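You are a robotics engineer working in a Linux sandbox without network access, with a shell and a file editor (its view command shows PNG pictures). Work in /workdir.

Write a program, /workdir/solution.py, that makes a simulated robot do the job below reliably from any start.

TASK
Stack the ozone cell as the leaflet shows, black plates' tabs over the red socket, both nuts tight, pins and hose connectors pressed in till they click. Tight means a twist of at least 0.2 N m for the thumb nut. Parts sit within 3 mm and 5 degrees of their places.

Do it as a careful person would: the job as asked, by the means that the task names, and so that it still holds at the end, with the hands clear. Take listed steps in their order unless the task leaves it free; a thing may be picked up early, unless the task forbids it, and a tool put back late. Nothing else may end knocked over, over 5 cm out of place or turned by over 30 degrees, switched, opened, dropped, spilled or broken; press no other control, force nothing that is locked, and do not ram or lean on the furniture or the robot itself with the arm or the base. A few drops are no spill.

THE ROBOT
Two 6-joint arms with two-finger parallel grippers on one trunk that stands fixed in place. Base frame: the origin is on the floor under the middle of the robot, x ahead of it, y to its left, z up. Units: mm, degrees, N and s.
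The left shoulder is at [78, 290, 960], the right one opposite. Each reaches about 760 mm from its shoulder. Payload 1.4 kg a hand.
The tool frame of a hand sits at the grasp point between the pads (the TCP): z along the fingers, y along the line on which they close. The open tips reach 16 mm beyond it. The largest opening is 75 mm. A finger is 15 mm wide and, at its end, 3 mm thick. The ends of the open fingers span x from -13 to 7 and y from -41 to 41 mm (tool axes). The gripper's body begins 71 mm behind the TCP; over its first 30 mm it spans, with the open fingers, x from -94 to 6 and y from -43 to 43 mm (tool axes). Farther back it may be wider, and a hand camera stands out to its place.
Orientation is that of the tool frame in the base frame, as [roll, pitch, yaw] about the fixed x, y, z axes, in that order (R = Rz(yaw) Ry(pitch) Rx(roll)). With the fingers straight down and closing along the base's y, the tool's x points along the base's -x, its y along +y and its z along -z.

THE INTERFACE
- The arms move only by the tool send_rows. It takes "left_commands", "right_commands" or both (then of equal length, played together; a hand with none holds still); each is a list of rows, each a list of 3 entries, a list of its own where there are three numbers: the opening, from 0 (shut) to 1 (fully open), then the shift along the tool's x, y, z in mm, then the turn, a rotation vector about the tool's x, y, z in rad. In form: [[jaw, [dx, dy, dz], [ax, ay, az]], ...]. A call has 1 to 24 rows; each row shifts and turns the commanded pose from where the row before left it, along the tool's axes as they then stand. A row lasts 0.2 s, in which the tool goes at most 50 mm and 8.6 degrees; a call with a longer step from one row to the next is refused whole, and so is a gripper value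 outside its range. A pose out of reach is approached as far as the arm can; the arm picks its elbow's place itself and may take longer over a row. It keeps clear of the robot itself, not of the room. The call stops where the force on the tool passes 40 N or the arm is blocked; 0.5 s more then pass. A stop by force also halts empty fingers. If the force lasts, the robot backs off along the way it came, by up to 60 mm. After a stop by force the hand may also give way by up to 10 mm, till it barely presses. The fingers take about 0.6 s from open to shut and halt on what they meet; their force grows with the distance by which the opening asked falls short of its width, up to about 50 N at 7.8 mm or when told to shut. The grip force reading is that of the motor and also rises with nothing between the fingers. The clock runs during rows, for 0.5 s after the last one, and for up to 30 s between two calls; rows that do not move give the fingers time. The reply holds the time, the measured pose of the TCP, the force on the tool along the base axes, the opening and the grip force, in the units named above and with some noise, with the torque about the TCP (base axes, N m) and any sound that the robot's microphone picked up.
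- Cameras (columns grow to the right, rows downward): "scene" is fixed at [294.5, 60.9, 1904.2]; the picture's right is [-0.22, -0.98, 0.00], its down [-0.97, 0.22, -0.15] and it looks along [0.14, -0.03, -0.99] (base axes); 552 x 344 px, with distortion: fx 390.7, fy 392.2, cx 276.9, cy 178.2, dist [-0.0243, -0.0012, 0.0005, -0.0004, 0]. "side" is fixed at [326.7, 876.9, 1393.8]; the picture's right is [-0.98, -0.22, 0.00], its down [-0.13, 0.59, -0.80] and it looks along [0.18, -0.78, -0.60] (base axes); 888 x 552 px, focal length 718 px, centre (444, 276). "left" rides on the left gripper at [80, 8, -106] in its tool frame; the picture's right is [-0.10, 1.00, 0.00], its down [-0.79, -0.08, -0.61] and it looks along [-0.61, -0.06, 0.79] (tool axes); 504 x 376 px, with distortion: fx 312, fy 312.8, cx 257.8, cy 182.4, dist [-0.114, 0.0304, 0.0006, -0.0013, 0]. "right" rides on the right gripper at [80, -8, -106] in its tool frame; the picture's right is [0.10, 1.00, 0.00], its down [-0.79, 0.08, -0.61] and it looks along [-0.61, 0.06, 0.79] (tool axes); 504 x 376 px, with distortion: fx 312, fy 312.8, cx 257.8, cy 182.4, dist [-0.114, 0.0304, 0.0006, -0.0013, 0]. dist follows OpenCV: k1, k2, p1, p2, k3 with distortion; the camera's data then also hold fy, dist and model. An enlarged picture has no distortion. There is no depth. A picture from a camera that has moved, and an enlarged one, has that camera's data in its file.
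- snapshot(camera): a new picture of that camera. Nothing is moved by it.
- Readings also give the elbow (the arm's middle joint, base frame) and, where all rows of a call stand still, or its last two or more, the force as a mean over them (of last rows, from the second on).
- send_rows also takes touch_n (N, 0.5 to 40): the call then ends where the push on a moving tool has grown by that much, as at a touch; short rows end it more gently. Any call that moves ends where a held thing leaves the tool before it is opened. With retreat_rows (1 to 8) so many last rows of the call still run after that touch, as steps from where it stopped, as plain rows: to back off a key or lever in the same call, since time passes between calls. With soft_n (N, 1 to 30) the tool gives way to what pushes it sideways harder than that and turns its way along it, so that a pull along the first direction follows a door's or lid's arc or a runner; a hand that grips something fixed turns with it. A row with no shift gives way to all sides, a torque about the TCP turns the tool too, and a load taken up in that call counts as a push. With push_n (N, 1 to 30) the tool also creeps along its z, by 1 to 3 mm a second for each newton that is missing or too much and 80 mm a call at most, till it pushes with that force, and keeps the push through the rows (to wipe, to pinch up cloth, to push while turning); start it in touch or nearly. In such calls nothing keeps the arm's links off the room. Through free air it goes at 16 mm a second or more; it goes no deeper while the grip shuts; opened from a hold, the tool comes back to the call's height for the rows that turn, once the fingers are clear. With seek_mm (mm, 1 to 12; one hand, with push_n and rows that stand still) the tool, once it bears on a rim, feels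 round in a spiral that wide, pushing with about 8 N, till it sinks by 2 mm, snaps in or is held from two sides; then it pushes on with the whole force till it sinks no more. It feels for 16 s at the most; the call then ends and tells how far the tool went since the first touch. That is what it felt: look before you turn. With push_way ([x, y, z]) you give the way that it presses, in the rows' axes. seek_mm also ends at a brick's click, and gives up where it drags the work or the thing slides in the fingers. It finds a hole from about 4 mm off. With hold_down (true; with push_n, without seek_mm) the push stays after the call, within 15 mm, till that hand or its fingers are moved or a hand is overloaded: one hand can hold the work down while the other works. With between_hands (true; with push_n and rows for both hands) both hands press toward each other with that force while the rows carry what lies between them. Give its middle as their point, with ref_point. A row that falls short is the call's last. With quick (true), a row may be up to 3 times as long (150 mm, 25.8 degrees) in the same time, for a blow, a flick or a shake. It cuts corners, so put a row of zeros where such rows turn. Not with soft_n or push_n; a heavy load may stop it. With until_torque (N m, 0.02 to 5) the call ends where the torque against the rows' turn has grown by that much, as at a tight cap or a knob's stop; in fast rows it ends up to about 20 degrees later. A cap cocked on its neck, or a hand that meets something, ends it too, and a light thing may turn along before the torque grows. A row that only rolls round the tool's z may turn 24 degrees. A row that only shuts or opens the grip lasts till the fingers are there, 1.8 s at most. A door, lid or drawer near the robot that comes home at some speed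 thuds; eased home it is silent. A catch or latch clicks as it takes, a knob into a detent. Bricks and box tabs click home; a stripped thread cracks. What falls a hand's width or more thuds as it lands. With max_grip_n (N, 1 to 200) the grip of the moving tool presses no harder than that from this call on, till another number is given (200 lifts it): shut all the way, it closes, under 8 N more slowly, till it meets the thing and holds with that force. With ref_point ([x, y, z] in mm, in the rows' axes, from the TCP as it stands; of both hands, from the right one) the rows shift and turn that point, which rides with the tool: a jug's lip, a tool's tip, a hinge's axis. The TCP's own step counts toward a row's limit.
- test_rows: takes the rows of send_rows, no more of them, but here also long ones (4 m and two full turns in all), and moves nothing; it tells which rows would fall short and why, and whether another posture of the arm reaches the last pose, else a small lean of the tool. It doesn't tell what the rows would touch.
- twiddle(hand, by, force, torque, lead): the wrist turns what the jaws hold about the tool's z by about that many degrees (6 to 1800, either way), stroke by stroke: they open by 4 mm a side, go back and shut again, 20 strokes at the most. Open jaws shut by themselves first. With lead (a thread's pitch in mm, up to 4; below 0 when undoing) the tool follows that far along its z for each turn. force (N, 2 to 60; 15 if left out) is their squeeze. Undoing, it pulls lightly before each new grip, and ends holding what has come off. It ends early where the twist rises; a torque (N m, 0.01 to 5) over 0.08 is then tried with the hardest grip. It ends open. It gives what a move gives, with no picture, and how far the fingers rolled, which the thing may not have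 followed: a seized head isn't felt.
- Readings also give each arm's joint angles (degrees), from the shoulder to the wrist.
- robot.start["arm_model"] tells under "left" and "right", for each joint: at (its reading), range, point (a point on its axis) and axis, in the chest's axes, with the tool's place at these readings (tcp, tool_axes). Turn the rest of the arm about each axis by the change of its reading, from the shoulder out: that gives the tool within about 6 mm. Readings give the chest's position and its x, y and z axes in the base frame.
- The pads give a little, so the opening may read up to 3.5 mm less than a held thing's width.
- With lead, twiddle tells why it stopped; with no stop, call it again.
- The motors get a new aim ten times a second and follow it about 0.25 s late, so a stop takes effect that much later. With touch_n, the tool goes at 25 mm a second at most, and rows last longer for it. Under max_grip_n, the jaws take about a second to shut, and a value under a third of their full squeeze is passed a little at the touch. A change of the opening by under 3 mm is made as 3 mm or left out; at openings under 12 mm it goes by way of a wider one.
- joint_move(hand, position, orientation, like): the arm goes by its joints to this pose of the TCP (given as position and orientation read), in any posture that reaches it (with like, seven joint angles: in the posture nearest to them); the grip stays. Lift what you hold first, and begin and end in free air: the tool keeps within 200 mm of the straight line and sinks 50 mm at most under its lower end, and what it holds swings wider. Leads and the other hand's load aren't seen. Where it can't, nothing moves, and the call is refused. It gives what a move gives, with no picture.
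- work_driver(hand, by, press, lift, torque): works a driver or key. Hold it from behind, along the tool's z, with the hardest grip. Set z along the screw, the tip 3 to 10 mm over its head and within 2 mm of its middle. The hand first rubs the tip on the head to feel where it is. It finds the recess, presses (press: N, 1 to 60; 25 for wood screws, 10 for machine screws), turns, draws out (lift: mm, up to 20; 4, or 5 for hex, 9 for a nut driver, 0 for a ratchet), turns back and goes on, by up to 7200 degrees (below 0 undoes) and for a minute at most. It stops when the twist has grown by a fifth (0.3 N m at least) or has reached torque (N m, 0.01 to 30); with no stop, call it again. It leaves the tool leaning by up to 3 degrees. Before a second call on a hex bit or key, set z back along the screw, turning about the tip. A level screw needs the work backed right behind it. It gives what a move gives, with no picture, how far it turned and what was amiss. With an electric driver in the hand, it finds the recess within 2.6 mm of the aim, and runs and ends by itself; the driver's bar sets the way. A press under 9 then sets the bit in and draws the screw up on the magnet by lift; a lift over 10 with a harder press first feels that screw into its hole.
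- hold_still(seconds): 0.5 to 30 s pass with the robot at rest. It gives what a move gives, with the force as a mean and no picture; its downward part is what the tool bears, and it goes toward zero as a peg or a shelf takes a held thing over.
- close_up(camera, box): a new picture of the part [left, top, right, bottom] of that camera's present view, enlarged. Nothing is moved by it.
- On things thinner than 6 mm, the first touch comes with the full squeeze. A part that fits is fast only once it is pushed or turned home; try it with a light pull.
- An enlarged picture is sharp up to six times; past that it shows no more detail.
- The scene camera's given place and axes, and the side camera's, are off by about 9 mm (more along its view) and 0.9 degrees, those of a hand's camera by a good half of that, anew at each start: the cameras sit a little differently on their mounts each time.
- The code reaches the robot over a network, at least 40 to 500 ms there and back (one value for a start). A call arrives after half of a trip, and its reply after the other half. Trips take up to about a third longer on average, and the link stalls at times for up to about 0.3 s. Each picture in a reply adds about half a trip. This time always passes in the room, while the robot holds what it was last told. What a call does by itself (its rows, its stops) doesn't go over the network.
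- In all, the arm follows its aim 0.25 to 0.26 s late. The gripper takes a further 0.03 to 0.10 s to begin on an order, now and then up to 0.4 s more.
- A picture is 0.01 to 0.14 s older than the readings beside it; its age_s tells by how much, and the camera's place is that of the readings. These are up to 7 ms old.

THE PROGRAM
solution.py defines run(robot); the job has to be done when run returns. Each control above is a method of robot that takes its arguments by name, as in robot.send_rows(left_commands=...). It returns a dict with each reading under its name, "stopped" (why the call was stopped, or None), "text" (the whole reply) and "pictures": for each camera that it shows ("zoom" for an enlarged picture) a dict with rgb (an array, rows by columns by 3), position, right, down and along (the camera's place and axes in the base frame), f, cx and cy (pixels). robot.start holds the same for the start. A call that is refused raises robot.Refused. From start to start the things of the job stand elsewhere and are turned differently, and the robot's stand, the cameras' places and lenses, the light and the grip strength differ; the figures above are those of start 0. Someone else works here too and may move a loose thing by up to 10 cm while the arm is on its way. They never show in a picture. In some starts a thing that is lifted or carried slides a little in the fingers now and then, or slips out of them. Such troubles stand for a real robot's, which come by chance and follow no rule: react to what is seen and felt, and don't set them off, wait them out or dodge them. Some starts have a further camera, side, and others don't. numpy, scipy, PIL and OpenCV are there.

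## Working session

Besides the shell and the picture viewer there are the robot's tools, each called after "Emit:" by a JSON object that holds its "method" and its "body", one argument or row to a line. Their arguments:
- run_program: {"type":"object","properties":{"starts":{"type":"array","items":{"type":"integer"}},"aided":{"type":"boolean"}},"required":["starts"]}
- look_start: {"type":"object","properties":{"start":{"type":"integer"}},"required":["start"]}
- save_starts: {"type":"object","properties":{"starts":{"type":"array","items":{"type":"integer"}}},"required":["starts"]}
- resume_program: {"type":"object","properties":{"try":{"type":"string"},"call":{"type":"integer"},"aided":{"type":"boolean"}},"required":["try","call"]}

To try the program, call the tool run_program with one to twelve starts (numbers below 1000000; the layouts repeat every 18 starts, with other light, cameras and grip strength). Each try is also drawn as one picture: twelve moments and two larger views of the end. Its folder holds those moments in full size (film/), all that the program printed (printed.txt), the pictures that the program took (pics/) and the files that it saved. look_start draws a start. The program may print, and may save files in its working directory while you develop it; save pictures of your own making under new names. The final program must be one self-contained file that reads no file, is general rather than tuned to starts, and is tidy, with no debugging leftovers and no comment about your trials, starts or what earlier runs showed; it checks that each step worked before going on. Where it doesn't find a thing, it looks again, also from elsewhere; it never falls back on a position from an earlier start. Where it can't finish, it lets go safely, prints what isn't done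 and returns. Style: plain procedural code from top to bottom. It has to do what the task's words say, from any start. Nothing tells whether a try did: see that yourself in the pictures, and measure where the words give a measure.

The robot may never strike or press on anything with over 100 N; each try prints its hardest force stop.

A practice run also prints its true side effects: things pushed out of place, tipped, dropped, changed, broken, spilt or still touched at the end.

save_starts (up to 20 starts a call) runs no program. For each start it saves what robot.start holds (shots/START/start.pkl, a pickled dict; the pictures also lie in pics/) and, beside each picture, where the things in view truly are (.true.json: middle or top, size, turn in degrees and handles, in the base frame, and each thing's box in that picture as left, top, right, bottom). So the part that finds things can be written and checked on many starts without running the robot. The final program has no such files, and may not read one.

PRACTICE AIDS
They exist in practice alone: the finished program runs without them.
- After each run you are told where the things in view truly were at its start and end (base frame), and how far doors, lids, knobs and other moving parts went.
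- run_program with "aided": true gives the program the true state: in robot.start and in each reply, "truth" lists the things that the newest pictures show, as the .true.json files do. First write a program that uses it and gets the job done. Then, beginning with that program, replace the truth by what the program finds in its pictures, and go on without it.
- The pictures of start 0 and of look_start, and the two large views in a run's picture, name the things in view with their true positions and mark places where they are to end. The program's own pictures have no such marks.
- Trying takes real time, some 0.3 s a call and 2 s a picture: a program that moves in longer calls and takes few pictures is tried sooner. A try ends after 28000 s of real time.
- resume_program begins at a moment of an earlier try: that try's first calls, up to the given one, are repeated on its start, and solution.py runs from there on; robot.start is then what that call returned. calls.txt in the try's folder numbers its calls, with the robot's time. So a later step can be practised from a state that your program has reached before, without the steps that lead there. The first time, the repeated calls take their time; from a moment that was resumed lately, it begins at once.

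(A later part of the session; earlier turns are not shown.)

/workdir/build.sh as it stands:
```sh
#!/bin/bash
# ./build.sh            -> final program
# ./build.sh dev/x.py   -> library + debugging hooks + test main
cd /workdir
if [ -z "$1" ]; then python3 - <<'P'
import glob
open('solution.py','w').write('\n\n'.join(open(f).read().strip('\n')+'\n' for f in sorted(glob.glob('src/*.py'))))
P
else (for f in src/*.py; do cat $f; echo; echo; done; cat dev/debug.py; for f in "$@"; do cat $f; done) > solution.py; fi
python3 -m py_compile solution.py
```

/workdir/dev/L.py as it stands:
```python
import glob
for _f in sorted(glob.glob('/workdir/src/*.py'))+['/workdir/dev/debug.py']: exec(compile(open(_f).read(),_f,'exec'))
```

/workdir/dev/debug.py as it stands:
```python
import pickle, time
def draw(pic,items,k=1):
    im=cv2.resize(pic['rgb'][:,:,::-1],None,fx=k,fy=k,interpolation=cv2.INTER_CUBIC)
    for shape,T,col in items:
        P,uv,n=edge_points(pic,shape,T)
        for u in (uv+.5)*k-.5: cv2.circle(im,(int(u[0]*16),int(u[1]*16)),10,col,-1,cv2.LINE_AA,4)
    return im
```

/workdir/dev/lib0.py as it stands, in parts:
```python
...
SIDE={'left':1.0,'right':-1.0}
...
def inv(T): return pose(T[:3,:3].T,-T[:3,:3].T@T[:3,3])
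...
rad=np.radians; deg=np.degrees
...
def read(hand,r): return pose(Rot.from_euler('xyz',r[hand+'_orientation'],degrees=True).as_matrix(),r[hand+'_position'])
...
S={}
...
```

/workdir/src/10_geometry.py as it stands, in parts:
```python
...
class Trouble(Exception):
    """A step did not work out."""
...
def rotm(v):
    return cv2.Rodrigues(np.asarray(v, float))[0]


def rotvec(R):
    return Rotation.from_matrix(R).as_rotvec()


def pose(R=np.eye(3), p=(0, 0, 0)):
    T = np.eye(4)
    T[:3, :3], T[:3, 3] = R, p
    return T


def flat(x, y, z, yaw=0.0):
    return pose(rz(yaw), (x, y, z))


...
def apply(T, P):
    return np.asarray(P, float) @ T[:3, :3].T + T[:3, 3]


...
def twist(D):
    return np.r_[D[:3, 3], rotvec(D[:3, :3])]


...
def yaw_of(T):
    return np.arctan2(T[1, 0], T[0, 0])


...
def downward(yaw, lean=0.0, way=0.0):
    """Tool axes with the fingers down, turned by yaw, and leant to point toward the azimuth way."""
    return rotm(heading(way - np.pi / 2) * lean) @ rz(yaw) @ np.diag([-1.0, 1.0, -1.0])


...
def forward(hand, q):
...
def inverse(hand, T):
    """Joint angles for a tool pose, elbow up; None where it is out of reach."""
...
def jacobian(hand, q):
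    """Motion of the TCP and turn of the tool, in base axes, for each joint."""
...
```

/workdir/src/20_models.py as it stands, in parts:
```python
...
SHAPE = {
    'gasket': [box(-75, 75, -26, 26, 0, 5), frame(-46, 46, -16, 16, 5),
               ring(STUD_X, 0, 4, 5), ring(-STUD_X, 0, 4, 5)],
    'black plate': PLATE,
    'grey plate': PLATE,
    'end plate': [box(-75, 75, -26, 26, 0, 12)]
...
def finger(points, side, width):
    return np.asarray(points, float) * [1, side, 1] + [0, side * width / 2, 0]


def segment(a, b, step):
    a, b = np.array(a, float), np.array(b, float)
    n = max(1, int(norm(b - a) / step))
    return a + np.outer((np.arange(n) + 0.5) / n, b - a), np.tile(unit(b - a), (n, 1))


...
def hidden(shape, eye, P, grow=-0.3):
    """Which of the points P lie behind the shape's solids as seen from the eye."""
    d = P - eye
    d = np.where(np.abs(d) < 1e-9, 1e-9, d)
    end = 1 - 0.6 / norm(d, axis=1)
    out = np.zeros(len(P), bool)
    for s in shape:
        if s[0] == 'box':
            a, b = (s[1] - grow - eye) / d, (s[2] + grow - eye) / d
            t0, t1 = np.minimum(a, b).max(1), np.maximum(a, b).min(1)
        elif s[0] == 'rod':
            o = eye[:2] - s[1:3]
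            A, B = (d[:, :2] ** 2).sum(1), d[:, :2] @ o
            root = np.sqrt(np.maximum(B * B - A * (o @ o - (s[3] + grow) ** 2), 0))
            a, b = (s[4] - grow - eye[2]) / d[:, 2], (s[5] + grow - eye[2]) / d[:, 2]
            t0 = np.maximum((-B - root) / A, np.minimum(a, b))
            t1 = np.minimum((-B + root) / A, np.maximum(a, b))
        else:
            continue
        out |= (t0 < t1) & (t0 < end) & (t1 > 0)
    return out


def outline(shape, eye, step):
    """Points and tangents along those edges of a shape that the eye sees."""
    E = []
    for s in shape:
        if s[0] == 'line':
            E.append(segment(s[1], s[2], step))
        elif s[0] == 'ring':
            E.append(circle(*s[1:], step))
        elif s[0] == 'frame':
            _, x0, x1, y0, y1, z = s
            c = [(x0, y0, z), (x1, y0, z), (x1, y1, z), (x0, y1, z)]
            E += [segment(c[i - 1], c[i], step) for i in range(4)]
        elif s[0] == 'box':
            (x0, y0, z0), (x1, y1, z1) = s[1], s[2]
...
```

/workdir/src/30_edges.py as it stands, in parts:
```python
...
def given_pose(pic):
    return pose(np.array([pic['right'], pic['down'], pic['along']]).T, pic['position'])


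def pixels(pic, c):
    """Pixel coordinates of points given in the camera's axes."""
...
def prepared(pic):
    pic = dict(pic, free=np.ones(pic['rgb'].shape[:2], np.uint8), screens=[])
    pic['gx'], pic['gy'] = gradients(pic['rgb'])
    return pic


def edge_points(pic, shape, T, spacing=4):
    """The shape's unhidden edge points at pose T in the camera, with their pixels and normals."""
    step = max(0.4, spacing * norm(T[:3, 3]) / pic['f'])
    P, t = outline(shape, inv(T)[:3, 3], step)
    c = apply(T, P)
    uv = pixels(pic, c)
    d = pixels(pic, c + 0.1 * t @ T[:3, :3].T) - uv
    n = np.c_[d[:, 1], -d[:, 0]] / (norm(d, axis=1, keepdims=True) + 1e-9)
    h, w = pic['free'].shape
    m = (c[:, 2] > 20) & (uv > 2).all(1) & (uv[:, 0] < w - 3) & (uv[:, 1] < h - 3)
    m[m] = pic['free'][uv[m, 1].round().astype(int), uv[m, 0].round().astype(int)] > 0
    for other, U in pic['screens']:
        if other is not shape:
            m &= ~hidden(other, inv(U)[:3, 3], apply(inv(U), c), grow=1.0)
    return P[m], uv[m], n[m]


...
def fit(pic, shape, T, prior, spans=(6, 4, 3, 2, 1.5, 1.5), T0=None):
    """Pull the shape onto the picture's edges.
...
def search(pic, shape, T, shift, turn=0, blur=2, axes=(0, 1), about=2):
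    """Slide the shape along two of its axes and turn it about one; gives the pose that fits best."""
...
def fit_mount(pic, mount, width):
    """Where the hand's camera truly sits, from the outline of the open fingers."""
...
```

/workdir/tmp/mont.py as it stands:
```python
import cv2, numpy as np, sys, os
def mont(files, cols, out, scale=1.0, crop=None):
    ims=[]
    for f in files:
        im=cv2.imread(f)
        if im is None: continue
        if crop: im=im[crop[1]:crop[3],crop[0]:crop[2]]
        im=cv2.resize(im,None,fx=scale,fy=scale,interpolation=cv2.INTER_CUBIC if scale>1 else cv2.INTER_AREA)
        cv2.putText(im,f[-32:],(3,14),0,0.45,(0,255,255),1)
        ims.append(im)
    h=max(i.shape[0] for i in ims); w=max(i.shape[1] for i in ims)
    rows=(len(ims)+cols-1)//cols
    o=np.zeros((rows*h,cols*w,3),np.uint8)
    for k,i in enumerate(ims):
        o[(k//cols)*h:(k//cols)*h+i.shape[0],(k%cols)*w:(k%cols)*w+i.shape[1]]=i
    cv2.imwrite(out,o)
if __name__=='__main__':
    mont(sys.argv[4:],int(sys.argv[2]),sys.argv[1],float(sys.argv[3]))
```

View /workdir/tmp/m1.png

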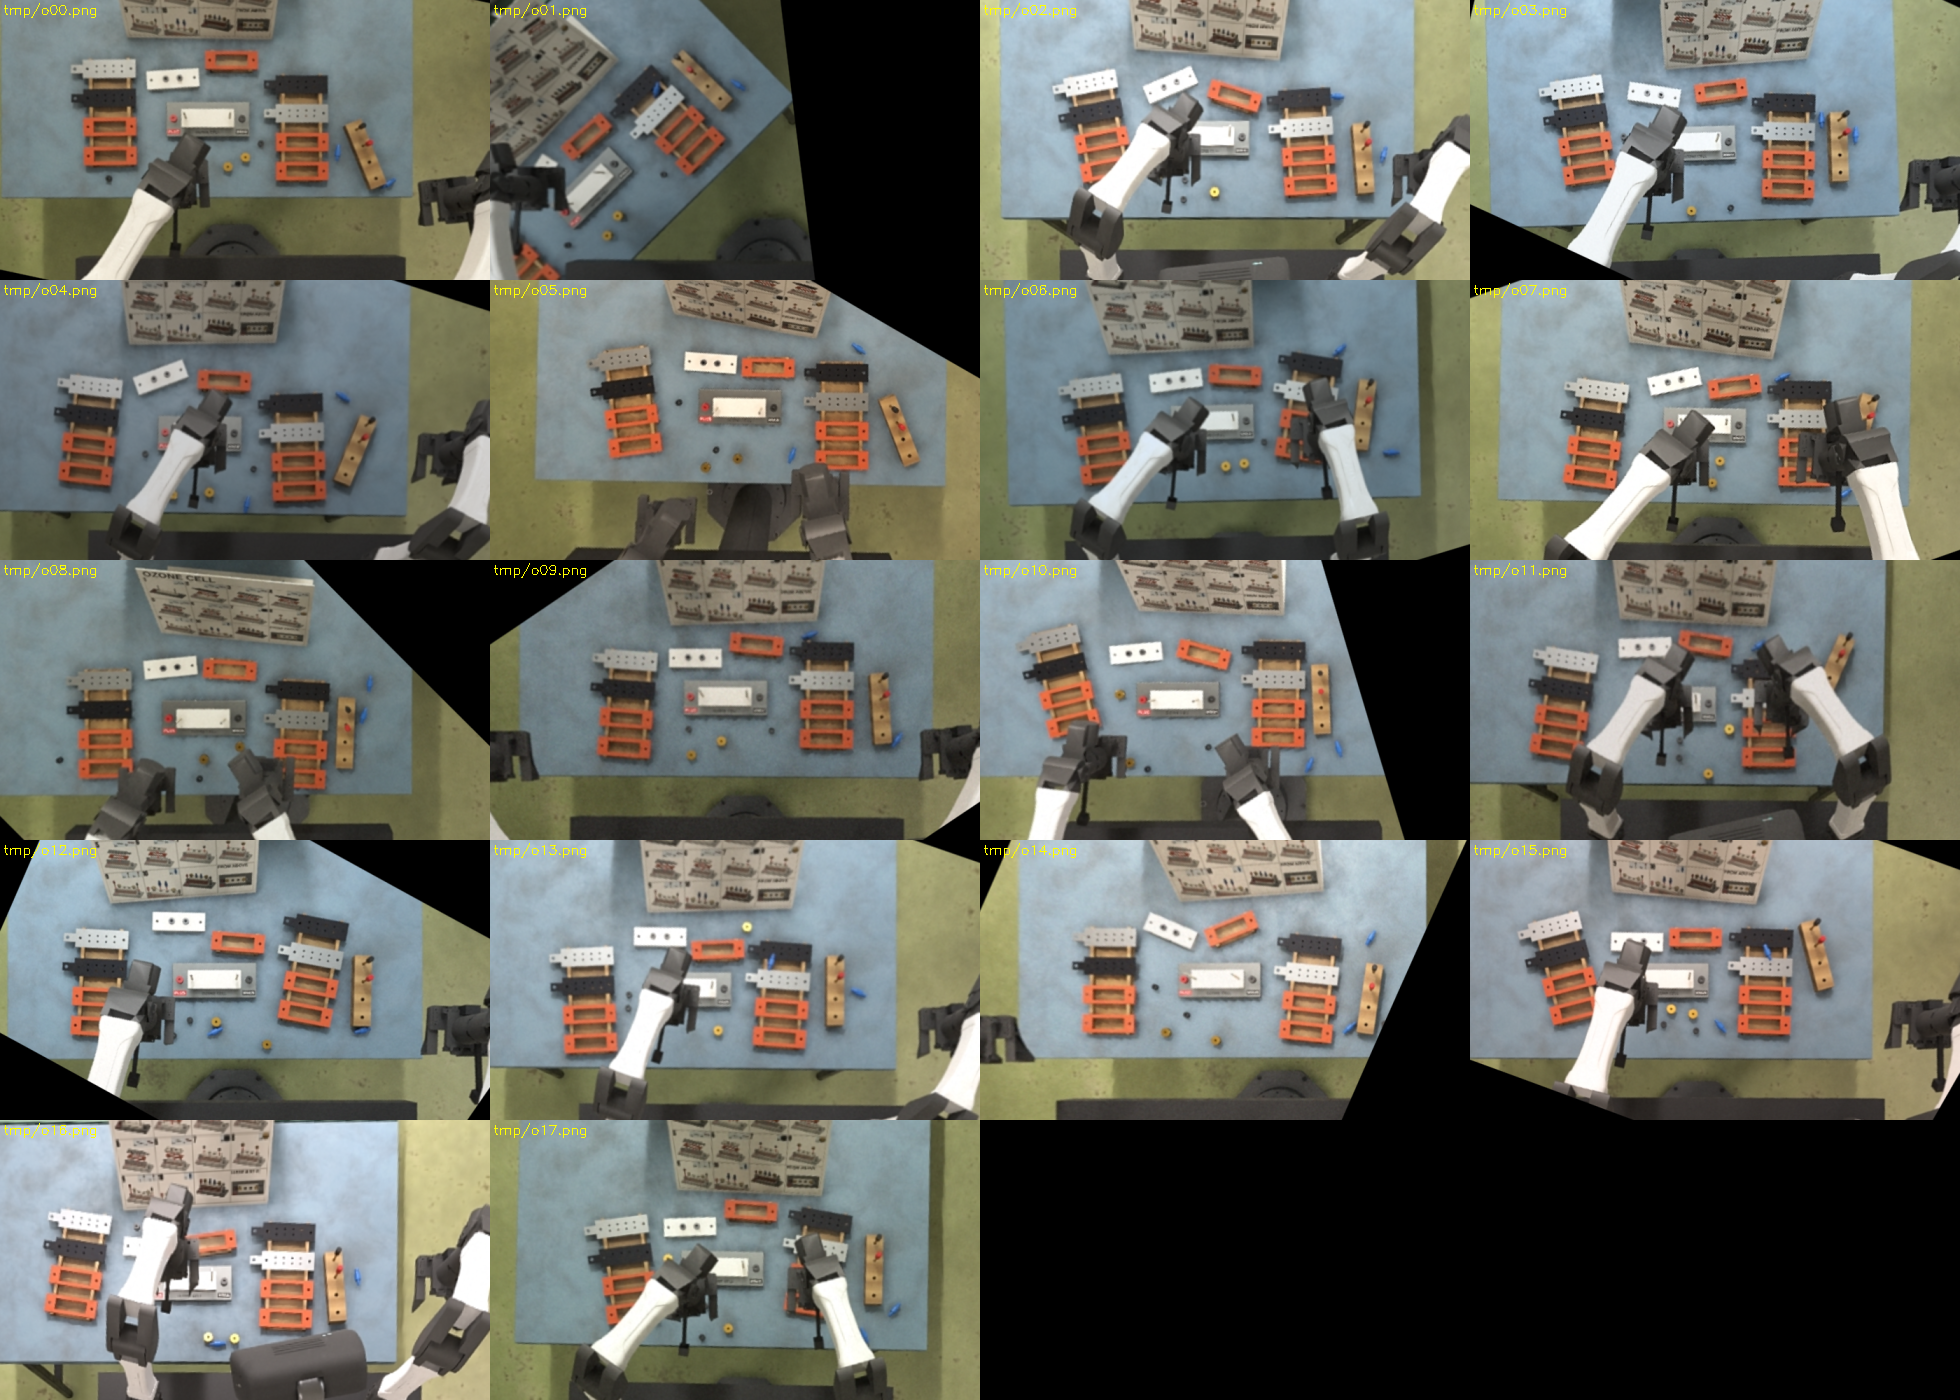

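```bash
cd /workdir
cat > dev/t11.py <<'E'
exec(open('/workdir/dev/L.py').read())
np.set_printoptions(precision=3,suppress=True,linewidth=150)
for n in ('b5_1','bz'):
    d=pickle.load(open(f'runs/006_start0/{n}.pkl','rb')); p=d['pic']; r=d['r']
    print({k:v for k,v in p.items() if k!='rgb'})
    T=pose(Rotation.from_euler('xyz',r['left_orientation'],degrees=True).as_matrix(),r['left_position'])
    print(inv(T)@given_pose(p))
print(r['text'])
st=pickle.load(open('shots/3/start.pkl','rb')); print(st.keys()); print(st['text'][:1500])
for s in (0,3,7):
  st=pickle.load(open(f'shots/{s}/start.pkl','rb'))
  for h in SIDE:
    T=pose(Rotation.from_euler('xyz',st[h+'_orientation'],degrees=True).as_matrix(),st[h+'_position'])
    M=inv(T)@given_pose(st['pictures'][h]); print(s,h,M[:3,3],M[:3,2],M[:3,0],st['pictures'][h]['f'],st['pictures'][h]['rgb'].shape)
E
python3 dev/t11.py
```

```text
{'position': array([473.4, 449.6, 948.9]), 'right': array([0.997, 0.074, 0.003]), 'down': array([ 0.057, -0.789,  0.612]), 'along': array([ 0.048, -0.611, -0.791]), 'f': 312.0, 'cx': 257.8, 'cy': 182.4, 'fy': 312.8, 'dist': array([-0.114,  0.03 ,  0.001, -0.001,  0.   ]), 'model': 'radial', 'age_s': 0.029}
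[[  -0.098   -0.787   -0.61    79.37 ]
 [   0.995   -0.077   -0.061    7.425]
 [   0.001   -0.613    0.79  -107.175]
 [   0.       0.       0.       1.   ]]
{'position': array([472.2, 449.9, 948.2]), 'right': array([0.997, 0.082, 0.003]), 'down': array([ 0.063, -0.788,  0.612]), 'along': array([ 0.053, -0.61 , -0.791]), 'f': 594.0, 'cx': 263.1, 'cy': 325.5, 'age_s': 0.015}
[[  -0.097   -0.787   -0.61    79.721]
 [   0.995   -0.077   -0.06     7.442]
 [   0.      -0.613    0.79  -107.175]
 [   0.       0.       0.       1.   ]]
clock: 459.5
left_position: [479.5, 370.2, 841.0]
left_orientation: [179.8, 0.0, 100.3]
left_force: [1.0, 0.1, -0.9]
left_moment: [-0.01, 0.03, 0.05]
left_grip_width: 75.0
left_grip_force: 0.1
left_joint angles: [-3.6, 39.7, 0.0, 83.0, 57.1, 90.1, -83.3]
left_elbow: [248.0, 312.0, 1163.0]
right_position: [262.6, -464.8, 960.8]
right_orientation: [-179.2, -0.2, 179.8]
right_force: [-1.2, -0.1, 0.5]
right_moment: [-0.01, 0.01, 0.02]
right_grip_width: 75.0
right_grip_force: 0.0
right_joint angles: [-33.4, 5.3, 0.0, 103.5, 71.0, 90.8, -33.2]
right_elbow: [97.0, -324.0, 1222.9]
left joints allow a turn about the tool's z of: [30.0, -210.0]
chest position: [0.1, 0.1, 959.9]
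chest axes: [[1.0, 0.0, 0.0], [0.0, 1.0, 0.0], [0.0, 0.0, 1.0]]
dict_keys(['stopped', 'text', 'clock', 'left_position', 'left_orientation', 'left_force', 'left_moment', 'left_grip_width', 'left_grip_force', 'left_joint angles', 'left_elbow', 'right_position', 'right_orientation', 'right_force', 'right_moment', 'right_grip_width', 'right_grip_force', 'right_joint angles', 'right_elbow', 'chest position', 'chest axes', 'pictures', 'arm_model'])
clock: 0.0
left_position: [299.0, 147.7, 1003.5]
left_orientation: [-179.6, -0.1, -180.0]
left_force: [0.5, 0.6, -0.2]
left_moment: [0.03, -0.01, -0.02]
left_grip_width: 75.1
left_grip_force: 0.1
left_joint angles: [28.1, 10.9, 0.0, 87.3, 81.7, 89.6, 28.1]
left_elbow: [122.0, 267.1, 1219.1]
right_position: [259.5, -462.7, 990.6]
right_orientation: [-179.2, -0.1, 179.9]
right_force: [-0.3, -0.9, 0.7]
right_moment: [-0.02, 0.02, -0.02]
right_grip_width: 75.1
right_grip_force: 0.1
right_joint angles: [-33.3, 4.2, 0.0, 97.9, 77.6, 90.7, -33.2]
right_elbow: [93.0, -322.0, 1223.1]
chest position: [0.0, -0.1, 960.1]
chest axes: [[1.0, -0.0004, 0.0], [0.0004, 1.0, 0.0], [0.0, 0.0, 1.0]]
0 left [  79.869    8.354 -107.151] [-0.609 -0.06   0.791] [-0.096  0.995  0.002] 312.0 (376, 504, 3)
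0 right [  80.747   -8.177 -106.027] [-0.609  0.058  0.791] [0.098 0.995 0.002] 312.0 (376, 504, 3)
3 left [  79.487    8.053 -107.02 ] [-0.609 -0.058  0.791] [-0.098  0.995 -0.002] 312.0 (376, 504, 3)
3 right [  80.676   -7.222 -106.069] [-0.609  0.061  0.79 ] [ 0.097  0.995 -0.002] 312.0 (376, 504, 3)
7 left [  79.339    8.065 -106.675] [-0.609 -0.059  0.791] [-0.097  0.995 -0.   ] 312.0 (376, 504, 3)
7 right [  79.909   -6.907 -106.149] [-0.608  0.06   0.791] [ 0.098  0.995 -0.   ] 312.0 (376, 504, 3)
```

```bash
cd /workdir && python3 - <<'E'
import re
s=open('src/20_models.py').read()
s=s.replace("""    for s in shape:
        if s[0] == 'box':
            a, b = (s[1] - grow - eye) / d""","""    for s in shape:
        if s[0] == 'part':
            back = inv(s[2])
            out |= hidden(s[1], apply(back, eye), apply(back, P), grow)
            continue
        if s[0] == 'box':
            a, b = (s[1] - grow - eye) / d""")
s=s.replace("""        if s[0] == 'line':
            E.append(segment(s[1], s[2], step))""","""        if s[0] == 'part':
            P, t = outline(s[1], apply(inv(s[2]), eye), step)
            E.append((apply(s[2], P), t @ s[2][:3, :3].T))
        elif s[0] == 'line':
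            E.append(segment(s[1], s[2], step))""")
open('src/20_models.py','w').write(s)
E
cat > src/40_motion.py <<'E'
# ---------------------------------------------------------------- moving the arms

# Swings a little wider than each joint's friction; fading out, they bring a joint to rest on its aim.
SHAKE = rad([0.45, 1.5, 1.0, 0.9, 0.9, 0.6])


def call(name, **arguments):
    S['reply'] = getattr(S['robot'], name)(**arguments)
    return S['reply']


def reading(hand):
    reply = S['reply']
    R = Rotation.from_euler('xyz', reply[hand + '_orientation'], degrees=True).as_matrix()
    return pose(R, reply[hand + '_position'])


def read_joints(hand):
    q = inverse(hand, reading(hand))
    if q is None:
        a, s = rad(S['reply'][hand + '_joint angles']), SIDE[hand]
        q = np.array([-s * a[0], a[1], a[3], a[4], -s * (a[5] - np.pi / 2), -s * a[6]])
    return q


def offsets(hand):
    """How far the joints truly stand from their readings."""
    x = S['x'][ARM[hand]['slot']:][:12]
    return x[:6] + x[6:]


def tool(hand):
    """Where the tool truly is."""
    return forward(hand, read_joints(hand) + offsets(hand))


def aim(hand):
    """Where the tool is truly meant to be."""
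    return forward(hand, ARM[hand]['q'] + offsets(hand))


def joints_for(hand, T):
    q = inverse(hand, T)
    if q is None:
        raise Trouble('a pose is out of reach')
    return q - offsets(hand)


def width(hand):
    return S['reply'][hand + '_grip_width']


def play(hand, path, jaw=None, pace=1.0, **options):
    """Send the arm through joint aims, in rows short enough. False where a call was stopped."""
    arm = ARM[hand]
    arm['jaw'] = arm['jaw'] if jaw is None else float(np.clip(jaw / 75, 0, 1))
    rows, last = [], arm['q']
    for q in path:
        for n in range(1, 2000):
            steps = [last + (q - last) * k / n for k in range(n + 1)]
            poses = [forward(hand, s + arm['trim']) for s in steps]
            moves = [twist(inv(a) @ b) for a, b in zip(poses, poses[1:])]
            if all(norm(m[:3]) < 49 * pace and norm(m[3:]) < rad(8.4) * pace for m in moves):
                break
        rows += [([arm['jaw'], m[:3].tolist(), m[3:].tolist()], s) for m, s in zip(moves, steps[1:])]
        last = q
    for i in range(0, len(rows), 24):
        reply = call('send_rows', **{hand + '_commands': [row for row, _ in rows[i:i + 24]]}, **options)
        arm['q'] = rows[i:i + 24][-1][1]
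        if reply['stopped']:
            arm['q'], arm['trim'] = read_joints(hand), np.zeros(6)
            return False
    return True


def between(A, B, n):
    turn = rotvec(A[:3, :3].T @ B[:3, :3])
    return [pose(A[:3, :3] @ rotm(turn * k / n), A[:3, 3] + (B[:3, 3] - A[:3, 3]) * k / n) for k in range(1, n + 1)]


def line(hand, T, step=20.0, shake=0.0, **options):
    """Go straight to T; with shake, the joints quiver on the way so that friction does not hold them back."""
    A = aim(hand)
    n = int(max(norm(T[:3, 3] - A[:3, 3]) / step, deg(norm(twist(inv(A) @ T)[3:])) / 5)) + 1
    path = [joints_for(hand, U) + SHAKE * shake * (-1) ** k for k, U in enumerate(between(A, T, n))]
    return play(hand, path + [joints_for(hand, T)] * bool(shake), **options)


def quiver(hand, T, shake=1.0, rows=16):
    q = joints_for(hand, T)
    return play(hand, [q + SHAKE * shake * (1 - k / rows) * (-1) ** k for k in range(rows)] + [q])


def settle(hand, T, tolerance=0.7, tries=4):
    """Bring the tool to rest on T in free air, trimming the aim by what it still misses."""
    arm = ARM[hand]
    for _ in range(tries):
        quiver(hand, T)
        miss = twist(inv(tool(hand)) @ T)
        if norm(miss[:3]) < tolerance and norm(miss[3:]) < rad(tolerance / 2):
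            break
        change = 0.7 * (joints_for(hand, T) - read_joints(hand))
        arm['trim'] = arm['trim'] + change
        arm['q'] = arm['q'] - change


def jaws(hand, opening, **options):
    play(hand, [ARM[hand]['q']], jaw=opening, **options)
    return width(hand)
E
cat > src/50_seeing.py <<'E'
# ---------------------------------------------------------------- keeping track of arms, cameras and things

# One Kalman filter holds the error of the overhead camera, each arm's fixed joint offsets, the
# part of them that changes with posture, and the pose of each thing (in base axes, about its origin).
FIXED_SD = rad([2, 2.5, 2.5, 2.5, 2.5, 4])
DRIFT_SD = rad([0.2, 0.3, 0.3, 0.35, 0.35, 0.35])
PLAY_SD = rad([0.1, 0.05, 0.05, 0.06, 0.06, 0.1])
FIT_SD = np.r_[0.2, 0.2, 0.4, rad([0.25, 0.2, 0.12])]
RESTING = np.r_[0.4, rad([0.3, 0.3])]
OCCLUDERS = [[[7, 0, 17.5], [-10, 0, 17.5], [8.5, 3.5, 16], [-10, 3.5, 16], [9, 7.5, -14], [9, 0, -14],
              [-29, 0, -14], [-29, 7.5, -14]],
             [[9, 7.5, -14], [9, 0, -14], [-29, 0, -14], [-29, 7.5, -14], [9, 27, -56], [9, 0, -56],
              [-60, 0, -56], [-60, 27, -56]],
             [[9, 27, -56], [9, 0, -56], [-60, 0, -56], [-60, 27, -56], [9, 40, -75], [-95, 40, -69],
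              [-95, 0, -69], [9, 0, -75]]]


def new_slot(sd):
    slot = len(S['x'])
    S['x'], S['P'] = np.r_[S['x'], np.zeros(len(sd))], np.pad(S['P'], (0, len(sd)))
    S['P'][slot:, slot:] = np.diag(np.square(sd))
    return slot


def set_pose(thing, T, shift, turn=5.0, resting=RESTING):
    """Start afresh with a thing's pose, known to within shift mm and turn degrees."""
    i = slice(thing['slot'], thing['slot'] + 6)
    S['P'][i, :] = S['P'][:, i] = 0
    S['P'][i, i] = np.diag(np.square(np.r_[shift, shift, resting, rad(turn)]))
    thing['T'] = T


def add_thing(kind, T, shift, turn=5.0):
    thing = {'kind': kind, 'shape': SHAPE[kind], 'slot': new_slot(np.ones(6)), 'state': 'loose'}
    set_pose(thing, T, shift, turn)
    THINGS.append(thing)
    return thing


def moved_by(T, x):
    return pose(rotm(x[3:]) @ T[:3, :3], T[:3, 3] + x[:3])


def camera_of(pic):
    """The camera's true pose, its motion per unit of each state, and the point that this motion refers to."""
    J = np.zeros((6, len(S['x'])))
    if 'hand' not in pic:
        J[:, :6] = np.eye(6)
        C = moved_by(given_pose(pic), S['x'][:6])
        return C, J, C[:3, 3]
    hand = pic['hand']
    q, slot = pic['q'] + offsets(hand), ARM[hand]['slot']
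    J[:, slot:slot + 12] = np.tile(jacobian(hand, q), 2)
    T = forward(hand, q)
    return T @ ARM[hand]['mount'], J, T[:3, 3]


def expected(pic, thing):
    """A thing's pose in the camera, and how it changes (along its own axes) with the states."""
    C, J, pivot = camera_of(pic)
    J[:3] += np.cross(J[3:].T, thing['T'][:3, 3] - pivot).T
    J = -J
    J[:, thing['slot']:thing['slot'] + 6] = np.eye(6)
    return inv(C) @ thing['T'], np.kron(np.eye(2), thing['T'][:3, :3].T) @ J


def absorb(pic, thing, seen, H):
    """Correct all states by a thing's pose as fitted in a picture, with information H."""
    H = np.linalg.solve(np.eye(6) + H @ np.diag(FIT_SD ** 2), H)
    x0, poses, dx = S['x'], [t['T'] for t in THINGS], np.zeros(len(S['x']))
    for _ in range(3):
        T, J = expected(pic, thing)
        K = S['P'] @ J.T @ np.linalg.solve(np.eye(6) + H @ J @ S['P'] @ J.T, H)
        dx = K @ (twist(inv(T) @ seen) + J @ dx)
        S['x'] = x0 + dx
        for t, T in zip(THINGS, poses):
            t['T'] = moved_by(T, dx[t['slot']:t['slot'] + 6])
    P = S['P'] - K @ J @ S['P']
    S['P'] = (P + P.T) / 2


def age(hand, q):
    """Let the changing part of an arm's offsets fade with the way it has gone since its last picture."""
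    arm = ARM[hand]
    way = norm(q - arm['seen at'])
    keep = np.exp(-way / rad(40))
    i = slice(arm['slot'] + 6, arm['slot'] + 12)
    S['x'][i] *= keep
    S['P'][i, :] *= keep
    S['P'][:, i] *= keep
    S['P'][i, i] += np.diag((1 - keep ** 2) * DRIFT_SD ** 2 + min(1.0, way / rad(0.5)) * PLAY_SD ** 2)
    arm['seen at'] = q


def photo(hand, centre=None, span=None):
    """A picture from a hand; with a centre, enlarged to about span mm round that point."""
    arm = ARM[hand]
    q = read_joints(hand)
    age(hand, q)
    if centre is None:
        pic = call_camera('snapshot', camera=hand)
    else:
        c = apply(inv(tool(hand) @ arm['mount']), centre)
        h, w = arm['lens']['rgb'].shape[:2]
        half = np.array([w, h]) / 2 * np.clip(span * arm['lens']['f'] / max(c[2], 30) / h, 0.25, 0.9)
        mid = np.clip(pixels(arm['lens'], c), half, [w, h] - half)
        pic = call_camera('close_up', camera=hand, box=[int(v) for v in np.r_[mid - half, mid + half]])
    pic.update(hand=hand, q=q)
    back = inv(arm['mount'])
    for side in (-1, 1):
        for corners in OCCLUDERS:
            c = apply(back, finger(corners, side, width(hand)))
            c[:, 2] = np.maximum(c[:, 2], 15)
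            hull = cv2.convexHull(pixels(pic, c).clip(-3000, 3000).round().astype(np.int32))
            cv2.fillConvexPoly(pic['free'], hull, 0)
    body = pixels(pic, apply(back, [[x, y, z] for x, z in ((10, -66), (-95, -66), (10, -95)) for y in (-60, 0, 60)]))
    cv2.fillConvexPoly(pic['free'], cv2.convexHull(body.clip(-3000, 3000).round().astype(np.int32)), 0)
    pic['free'] = cv2.erode(pic['free'], np.ones((5, 5), np.uint8))
    return pic


def call_camera(name, **arguments):
    pictures = getattr(S['robot'], name)(**arguments)['pictures']
    return prepared(pictures['zoom' if name == 'close_up' else arguments['camera']])


def set_screens(pic, but):
    """Note which other things may hide edges in this picture."""
    back = inv(camera_of(pic)[0])
    pic['screens'] = [(t['shape'], back @ t['T']) for t in THINGS
                      if t is not but and t['state'] in ('loose', 'set') and norm((t['T'] - but['T'])[:2, 3]) < 200]
    held = ARM[pic['hand']]['held'] if 'hand' in pic else None
    if held is not None and held is not but:
        pic['screens'].append((held['shape'], inv(ARM[pic['hand']]['mount']) @ held['grip']))


def observe(pic, thing, least=0.55, start=None):
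    """Find a resting thing near where it is expected and correct the states; gives the share of edges found."""
    set_screens(pic, thing)
    T0, J = expected(pic, thing)
    spread = J @ S['P'] @ J.T + np.diag(FIT_SD ** 2)
    sd = np.sqrt(np.diag(spread))
    T = T0 if start is None else start
    if start is None and sd[:2].max() * pic['f'] / norm(T0[:3, 3]) > 2.5:
        T = search(pic, thing['shape'], T0, min(3 * sd[:2].max(), 35), 2 * int(min(1.5 * deg(sd[5]), 6)))[0]
    T, share, count, H = fit(pic, thing['shape'], T, np.linalg.inv(spread), T0=T0)
    miss = twist(inv(T0) @ T)
    S['last fit'] = (T, share, count, miss @ np.linalg.solve(spread, miss))
    if count < 20 or share < least or miss @ np.linalg.solve(spread, miss) > 50:
        return 0.0
    absorb(pic, thing, T, H / 2)
    return share


def begin(robot):
    S.clear(), ARM.clear(), THINGS.clear()
    S.update(robot=robot, reply=robot.start, x=np.zeros(0), P=np.zeros((0, 0)))
    new_slot(np.r_[8, 8, 12, rad([0.8, 0.8, 0.8])])
    for hand, side in SIDE.items():
        lens = robot.start['pictures'][hand]
        q = read_joints(hand)
        mount = pose((inv(reading(hand)) @ given_pose(lens))[:3, :3], [80, 8 * side, -106.5])
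        ARM[hand] = {'slot': new_slot(np.r_[FIXED_SD, DRIFT_SD]), 'q': q, 'seen at': q, 'trim': np.zeros(6),
                     'jaw': 1.0, 'held': None, 'lens': lens,
                     'mount': fit_mount(prepared(lens), mount, width(hand))[0]}
E
python3 - <<'E'
s=open('/workdir/src/30_edges.py').read()
s=s.replace("""        if other is not shape:
            m &= ~hidden(other, inv(U)[:3, 3], apply(inv(U), c), grow=1.0)""","""        m &= ~hidden(other, inv(U)[:3, 3], apply(inv(U), c), grow=1.0)""")
open('/workdir/src/30_edges.py','w').write(s)
E
cat dev/t8.py; cat dev/meas.py | head -40
```

```text
exec(open('dev/L.py').read())
ims=[]
for s in range(18):
    st=pickle.load(open(f'shots/{s}/start.pkl','rb')); o=[]
    for h in SIDE:
        p=prepared(st['pictures'][h]); Tt=pose(Rotation.from_euler('xyz',st[h+'_orientation'],degrees=True).as_matrix(),st[h+'_position']); M=inv(Tt)@given_pose(p)
        t=time.time(); M2,q=fit_mount(p,M,75); d=twist(inv(M)@M2); o.append('%s %s q%.2f'%(d[:3].round(1),deg(d[3:]).round(2),q))
    print(s,*o,round(time.time()-t,2))
import sys; sys.path.insert(0,'dev')
from lib0 import *
def back(p,uv,z):
    R=np.array([p['right'],p['down'],p['along']]); d=np.c_[(np.atleast_2d(uv)-[p['cx'],p['cy']])/p['f'],np.ones(len(np.atleast_2d(uv)))]@R
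    return p['position']+d*((z-p['position'][2])/d[:,2])[:,None]
def rect(name,z,c1,c2,L=None,w=125,h=55,s=6):
    p=pickle.load(open(f'runs/005_start0/{name}.pkl','rb'))['pic']
    a,b=back(p,[c1,c2],z); c=(a+b)/2; e=(b-a)/np.linalg.norm(b-a); n=np.cross(e,[0,0,1]); print(name,'dist',np.linalg.norm(b-a),c)
    X,Y=np.meshgrid(np.arange(-w*s,w*s)/s,np.arange(-h*s,h*s)/s)
    uv=project(p,c+X.reshape(-1,1)*e+Y.reshape(-1,1)*n).astype(np.float32)-0.5
    im=cv2.remap(p['rgb'][:,:,::-1],uv[:,0].reshape(X.shape),uv[:,1].reshape(X.shape),cv2.INTER_CUBIC).copy()
    for x in range(-w//10*10+10,w,10):
        for y in range(-h//10*10+10,h,10): cv2.drawMarker(im,((x+w)*s,(y+h)*s),(0,255,0),0,5)
        cv2.putText(im,str(x),((x+w)*s-8,12),0,0.4,(0,255,255))
    for y in range(-h//10*10+10,h,10): cv2.putText(im,str(y),(0,(y+h)*s+4),0,0.4,(0,255,255))
    return im
o=[rect('s_gas',762,[126.5,272],[376.5,213.5],h=32),rect('s_pl',759,[136.5,102.5],[377.5,48],h=32),rect('s_end',752,[119,192.5],[355,127],h=32),rect('s_base',765,[77,203],[322,148.5])]
cv2.imwrite('tmp/m1.png',np.vstack(o))
```

```bash
cd /workdir && ls runs/002_start0/pics | head -40; cat runs/002_start0/solution.py | head -30; cat runs/002_start0/pics/*7_zoom.json
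```

```text
000_left.json
000_left.png
000_right.json
000_right.png
000_scene.json
000_scene.png
000_side.json
000_side.png
001_zoom.json
001_zoom.png
002_zoom.json
002_zoom.png
003_zoom.json
003_zoom.png
004_zoom.json
004_zoom.png
005_zoom.json
005_zoom.png
006_zoom.json
006_zoom.png
007_zoom.json
007_zoom.png
008_zoom.json
008_zoom.png
009_zoom.json
009_zoom.png
010_zoom.json
010_zoom.png
import numpy as np, cv2
def run(robot):
    for name,cam,box in [('a','scene',[110,0,300,110]),('b','side',[0,40,320,390]),('c','side',[10,100,150,260]),('d','side',[110,40,270,200]),('e','side',[60,200,200,380]),('f','side',[160,120,310,320]),('g','side',[340,200,480,360]),('h','side',[450,100,570,200]),('i','scene',[195,115,290,185]),('j','scene',[355,110,445,195])]:
        r=robot.close_up(camera=cam,box=box)
        p=r['pictures']['zoom']
        print(name,p['rgb'].shape,{k:v for k,v in p.items() if k!='rgb'})
        cv2.imwrite(f'z_{name}.png',p['rgb'][:,:,::-1])
    print(r['text'], r.keys())
{"position": [326.7, 876.9, 1393.8], "right": [-0.9756, -0.2195, 0.0], "down": [-0.1321, 0.587, -0.7987], "along": [0.1753, -0.7793, -0.6017], "f": 2477.0, "cx": 561.3, "cy": 262.2, "age_s": 0.108}
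```

```bash
cd /workdir && cat > dev/e10.py <<'E'
def save(pic,name):
    d={k:v for k,v in pic.items() if isinstance(k,str) and k not in('gx','gy')}
    d['C']=camera_of(pic)[0]; d['things']=[(t['kind'],t['T']) for t in THINGS]
    pickle.dump(d,open(name+'.pkl','wb'))
    back=inv(d['C']); cv2.imwrite(name+'.png',draw(pic,[(t['shape'],back@t['T'],(0,255,0)) for t in THINGS],1.5))
def swing(hand,T): return play(hand,[joints_for(hand,T)])
def rep(tag,h):
    r=S['reply']; print(tag,h,'t',r['clock'],'tool',tool(h)[:3,3].round(1),'miss',(aim(h)[:3,3]-tool(h)[:3,3]).round(1),'F',r[h+'_force'],'w',r[h+'_grip_width'],r[h+'_grip_force'],r['stopped'] or '')
def see(pic,things,tag=''):
    for t in things:
        s=observe(pic,t); f=S['last fit']; print('  see',tag,t['kind'],'%.2f n%d chi%.0f'%f[1:],t['T'][:3,3].round(1),deg(yaw_of(t['T'])).round(1))
    print('  offs',deg(offsets(pic['hand'])).round(2))
def scene0():
    global g1,g2,b3,c4,ep,base,n1,n2,u1,u2,r1,r2,rp,cn
    g1=add_thing('gasket',flat(444,368,757,rad(91)),1,1); g2=add_thing('gasket',flat(527,369,757,rad(91)),1,1)
    b3=add_thing('black plate',flat(610.3,370,757,rad(91)),1,1); c4=add_thing('grey plate',flat(693.3,371,757,rad(91)),1,1)
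    ep=add_thing('end plate',flat(667,190,740,rad(94)),1,1); base=add_thing('base',flat(550,95,740,rad(90)),8,1)
    n1=add_thing('nut',flat(413,33,740),1); n2=add_thing('nut',flat(440,-18,740),1)
    u1=add_thing('bush',flat(380,376,740),1); u2=add_thing('bush',flat(481,-63,740),1)
    r1=add_thing('gasket',flat(400,-180,757,rad(90)),1,1); r2=add_thing('gasket',flat(483,-180,757,rad(90)),1,1)
    rp=add_thing('red pin',flat(471,-353,746),1)
np.set_printoptions(precision=2,suppress=True,linewidth=170)
E
cat > dev/e11.py <<'E'
def run(robot):
    begin(robot); scene0(); h='left'
    t0=time.time()
    swing(h,pose(downward(rad(0)),(440,370,880))); p=photo(h); 
    T=inv(camera_of(p)[0]); comp=[('part',t['shape'],inv(g1['T'])@t['T']) for t in (g1,g2,b3)]
    U,sc=search(p,comp,T@g1['T'],35,8,blur=3); U,sh,n,H=fit(p,comp,U,[20,20,20,.1,.1,.1]); print(sc,sh,n); print(observe(p,g1,start=U)); see(p,[g2,b3,u1]); save(p,'a0')
    swing(h,pose(downward(rad(-60)),(470,370,850))); p=photo(h); see(p,[g1,g2,b3]); save(p,'a1')
    swing(h,pose(downward(rad(-20),rad(15),rad(-20)),(520,130,890))); p=photo(h); see(p,[ep,base,n1]); save(p,'a2')
    swing(h,pose(downward(rad(0),rad(45),rad(0)),(490,150,850))); p=photo(h); see(p,[base]); save(p,'a3')
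    p=photo(h,apply(base['T'],[80,0,45]),110); save(p,'a4')
    swing(h,pose(downward(rad(-45),rad(45),rad(-45)),(490,60,860))); p=photo(h); see(p,[base]); save(p,'a5')
    swing(h,pose(downward(rad(-30),rad(25),rad(-30)),(400,45,775))); p=photo(h,apply(n1['T'],[0,0,8]),45); save(p,'a6')
    swing(h,pose(downward(rad(-30),rad(25),rad(-30)),(400,45,850)))
    swing(h,pose(downward(rad(10),rad(25),rad(10)),(365,373,850)))
    swing(h,pose(downward(rad(10),rad(25),rad(10)),(365,373,780))); p=photo(h,apply(u1['T'],[0,0,5]),45); save(p,'a7');  p=photo(h); save(p,'a8')
    swing(h,pose(downward(rad(10),rad(25),rad(10)),(365,373,880)))
    swing(h,pose(downward(rad(0),rad(38),rad(0)),(640,215,880)))
    swing(h,pose(downward(rad(0),rad(38),rad(0)),(640,215,800))); p=photo(h); see(p,[ep]); save(p,'a9'); p=photo(h,apply(ep['T'],[20,0,12]),70); save(p,'a10')
    swing(h,pose(downward(rad(0),rad(38),rad(0)),(640,215,900)))
    swing(h,pose(downward(rad(0)),(350,370,900)))
    h='right'
    swing(h,pose(downward(rad(0)),(400,-200,890))); p=photo(h)
    T=inv(camera_of(p)[0]); comp=[('part',t['shape'],inv(r1['T'])@t['T']) for t in (r1,r2)]
    U,sc=search(p,comp,T@r1['T'],35,12,blur=3); U,sh,n,H=fit(p,comp,U,[20,20,20,.1,.1,.1]); print(sc,sh,n); print(observe(p,r1,start=U)); see(p,[r2]); save(p,'b0')
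    swing(h,pose(downward(rad(50)),(420,-200,860))); p=photo(h); see(p,[r1,r2]); save(p,'b1')
    swing(h,pose(downward(rad(0)),(420,-350,900))); p=photo(h); save(p,'b2')
    p=photo(h,np.array([364,-434,748.]),70); save(p,'b3')
    swing(h,pose(downward(rad(-70),rad(50),rad(-70)),(440,-300,860))); p=photo(h); save(p,'b4'); p=photo(h,np.array([471,-353,800.]),100); save(p,'b5')
    print('cpu',time.time()-t0)
E
./build.sh dev/e10.py dev/e11.py
```

```text
(no output)
```

Emit:
{"method": "run_program", "body": {
  "starts": [0]
}}

```text
start 0: the program ran to its end; ended at 37 s after 35 calls; force stops 0; side effects: none; picture: runs/008_start0/film.png
truly, at the start (base frame, mm): cell gasket middle [444.0, 368.0, 759.0], turned -89.0 degrees; anode plate middle [610.0, 387.0, 758.0], turned -89.0 degrees; cell gasket middle [527.0, 369.0, 759.0], turned -89.0 degrees; cathode plate middle [693.0, 388.0, 758.0], turned -89.0 degrees; cell gasket middle [400.0, -180.0, 759.0], turned -90.0 degrees; anode plate middle [649.0, -163.0, 758.0], turned -90.0 degrees; cell gasket middle [483.0, -180.0, 759.0], turned -90.0 degrees; cathode plate middle [566.0, -163.0, 758.0], turned -90.0 degrees; cell gasket middle [717.0, 22.0, 759.0], turned -90.0 degrees; end plate middle [667.0, 190.0, 749.0], turned 94.0 degrees; spacer bush middle [481.0, -63.0, 745.0], turned 43.0 degrees; spacer bush middle [380.0, 376.0, 745.0], turned -109.0 degrees; thumb nut middle [440.0, -18.0, 748.0], turned 90.0 degrees; hose connector middle [364.0, -434.0, 748.0], turned -147.0 degrees; red terminal pin middle [471.0, -353.0, 787.0], turned -158.0 degrees; thumb nut middle [413.0, 33.0, 748.0], turned 88.0 degrees
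truly, at the end (base frame, mm): cell gasket middle [444.0, 368.0, 759.0], turned -89.0 degrees; anode plate middle [610.0, 387.0, 758.0], turned -89.0 degrees; cell gasket middle [527.0, 369.0, 759.0], turned -89.0 degrees; cathode plate middle [693.0, 388.0, 758.0], turned -89.0 degrees; cell gasket middle [400.0, -180.0, 759.0], turned -90.0 degrees; anode plate middle [649.0, -163.0, 758.0], turned -90.0 degrees; cell gasket middle [483.0, -180.0, 759.0], turned -90.0 degrees; cathode plate middle [566.0, -163.0, 758.0], turned -90.0 degrees; cell gasket middle [717.0, 22.0, 759.0], turned -90.0 degrees; end plate middle [667.0, 190.0, 749.0], turned 94.0 degrees; spacer bush middle [481.0, -63.0, 745.0], turned 43.0 degrees; spacer bush middle [380.0, 376.0, 745.0], turned -109.0 degrees; thumb nut middle [440.0, -18.0, 748.0], turned 90.0 degrees; hose connector middle [364.0, -434.0, 748.0], turned -147.0 degrees; red terminal pin middle [471.0, -353.0, 787.0], turned -158.0 degrees; thumb nut middle [413.0, 33.0, 748.0], turned 88.0 degrees
0.66832423 0.8337531486146096 794
0.9477611940298507
  see  gasket 0.96 n192 chi2 [527.  369.1 756.9] 90.9
  see  black plate 0.65 n251 chi1 [610.  370.  756.9] 91.0
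  see  bush 1.00 n12 chi0 [380. 376. 740.] 0.0
  offs [ 0.75 -1.84  2.18 -2.23  0.31 -1.96]
  see  gasket 1.00 n202 chi1 [444.3 367.9 757.1] 90.8
  see  gasket 0.94 n283 chi1 [527.3 369.  757. ] 90.9
  see  black plate 0.77 n225 chi1 [610.1 370.2 756.9] 90.9
  offs [ 0.41 -2.08  2.61 -2.64  0.03 -2.31]
  see  end plate 0.86 n204 chi2 [667.2 190.2 740. ] 94.2
  see  base 0.88 n610 chi11 [553.4  90.  740.3] 89.8
  see  nut 0.00 n0 chi0 [413.  33. 740.] 0.0
  offs [-0.14 -1.73  3.   -3.   -0.46 -2.33]
  see  base 0.70 n636 chi3 [553.2  90.1 740.4] 89.8
  offs [ 0.09 -1.45  2.34 -2.49 -0.33 -2.21]
  see  base 0.74 n397 chi3 [553.2  90.  740.4] 89.8
  offs [ 0.27 -1.57  2.51 -2.37 -0.57 -1.93]
  see  end plate 0.95 n401 chi4 [667.4 190.5 739.7] 93.6
  offs [-0.04 -1.97  2.81 -2.25 -0.15 -2.23]
0.71613246 0.8855291576673866 463
0.8410852713178295
  see  gasket 0.94 n186 chi1 [ 483.1 -179.9  757. ] 89.7
  offs [ 1.03  0.3  -0.66  0.78  2.04 -5.27]
  see  gasket 1.00 n251 chi2 [ 399.8 -180.   757. ] 90.0
  see  gasket 0.91 n262 chi1 [ 482.9 -180.   757.1] 89.8
  offs [ 1.04  0.65 -1.29  1.32  2.6  -4.85]
cpu 43.87973761558533
```

```bash
cd /workdir && R=runs/008_start0; python3 tmp/mont.py tmp/m1.png 3 0.9 $R/a{2,3,4,6,7,10}.png $R/b{2,3,5}.png
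```

```text
(no output)
```

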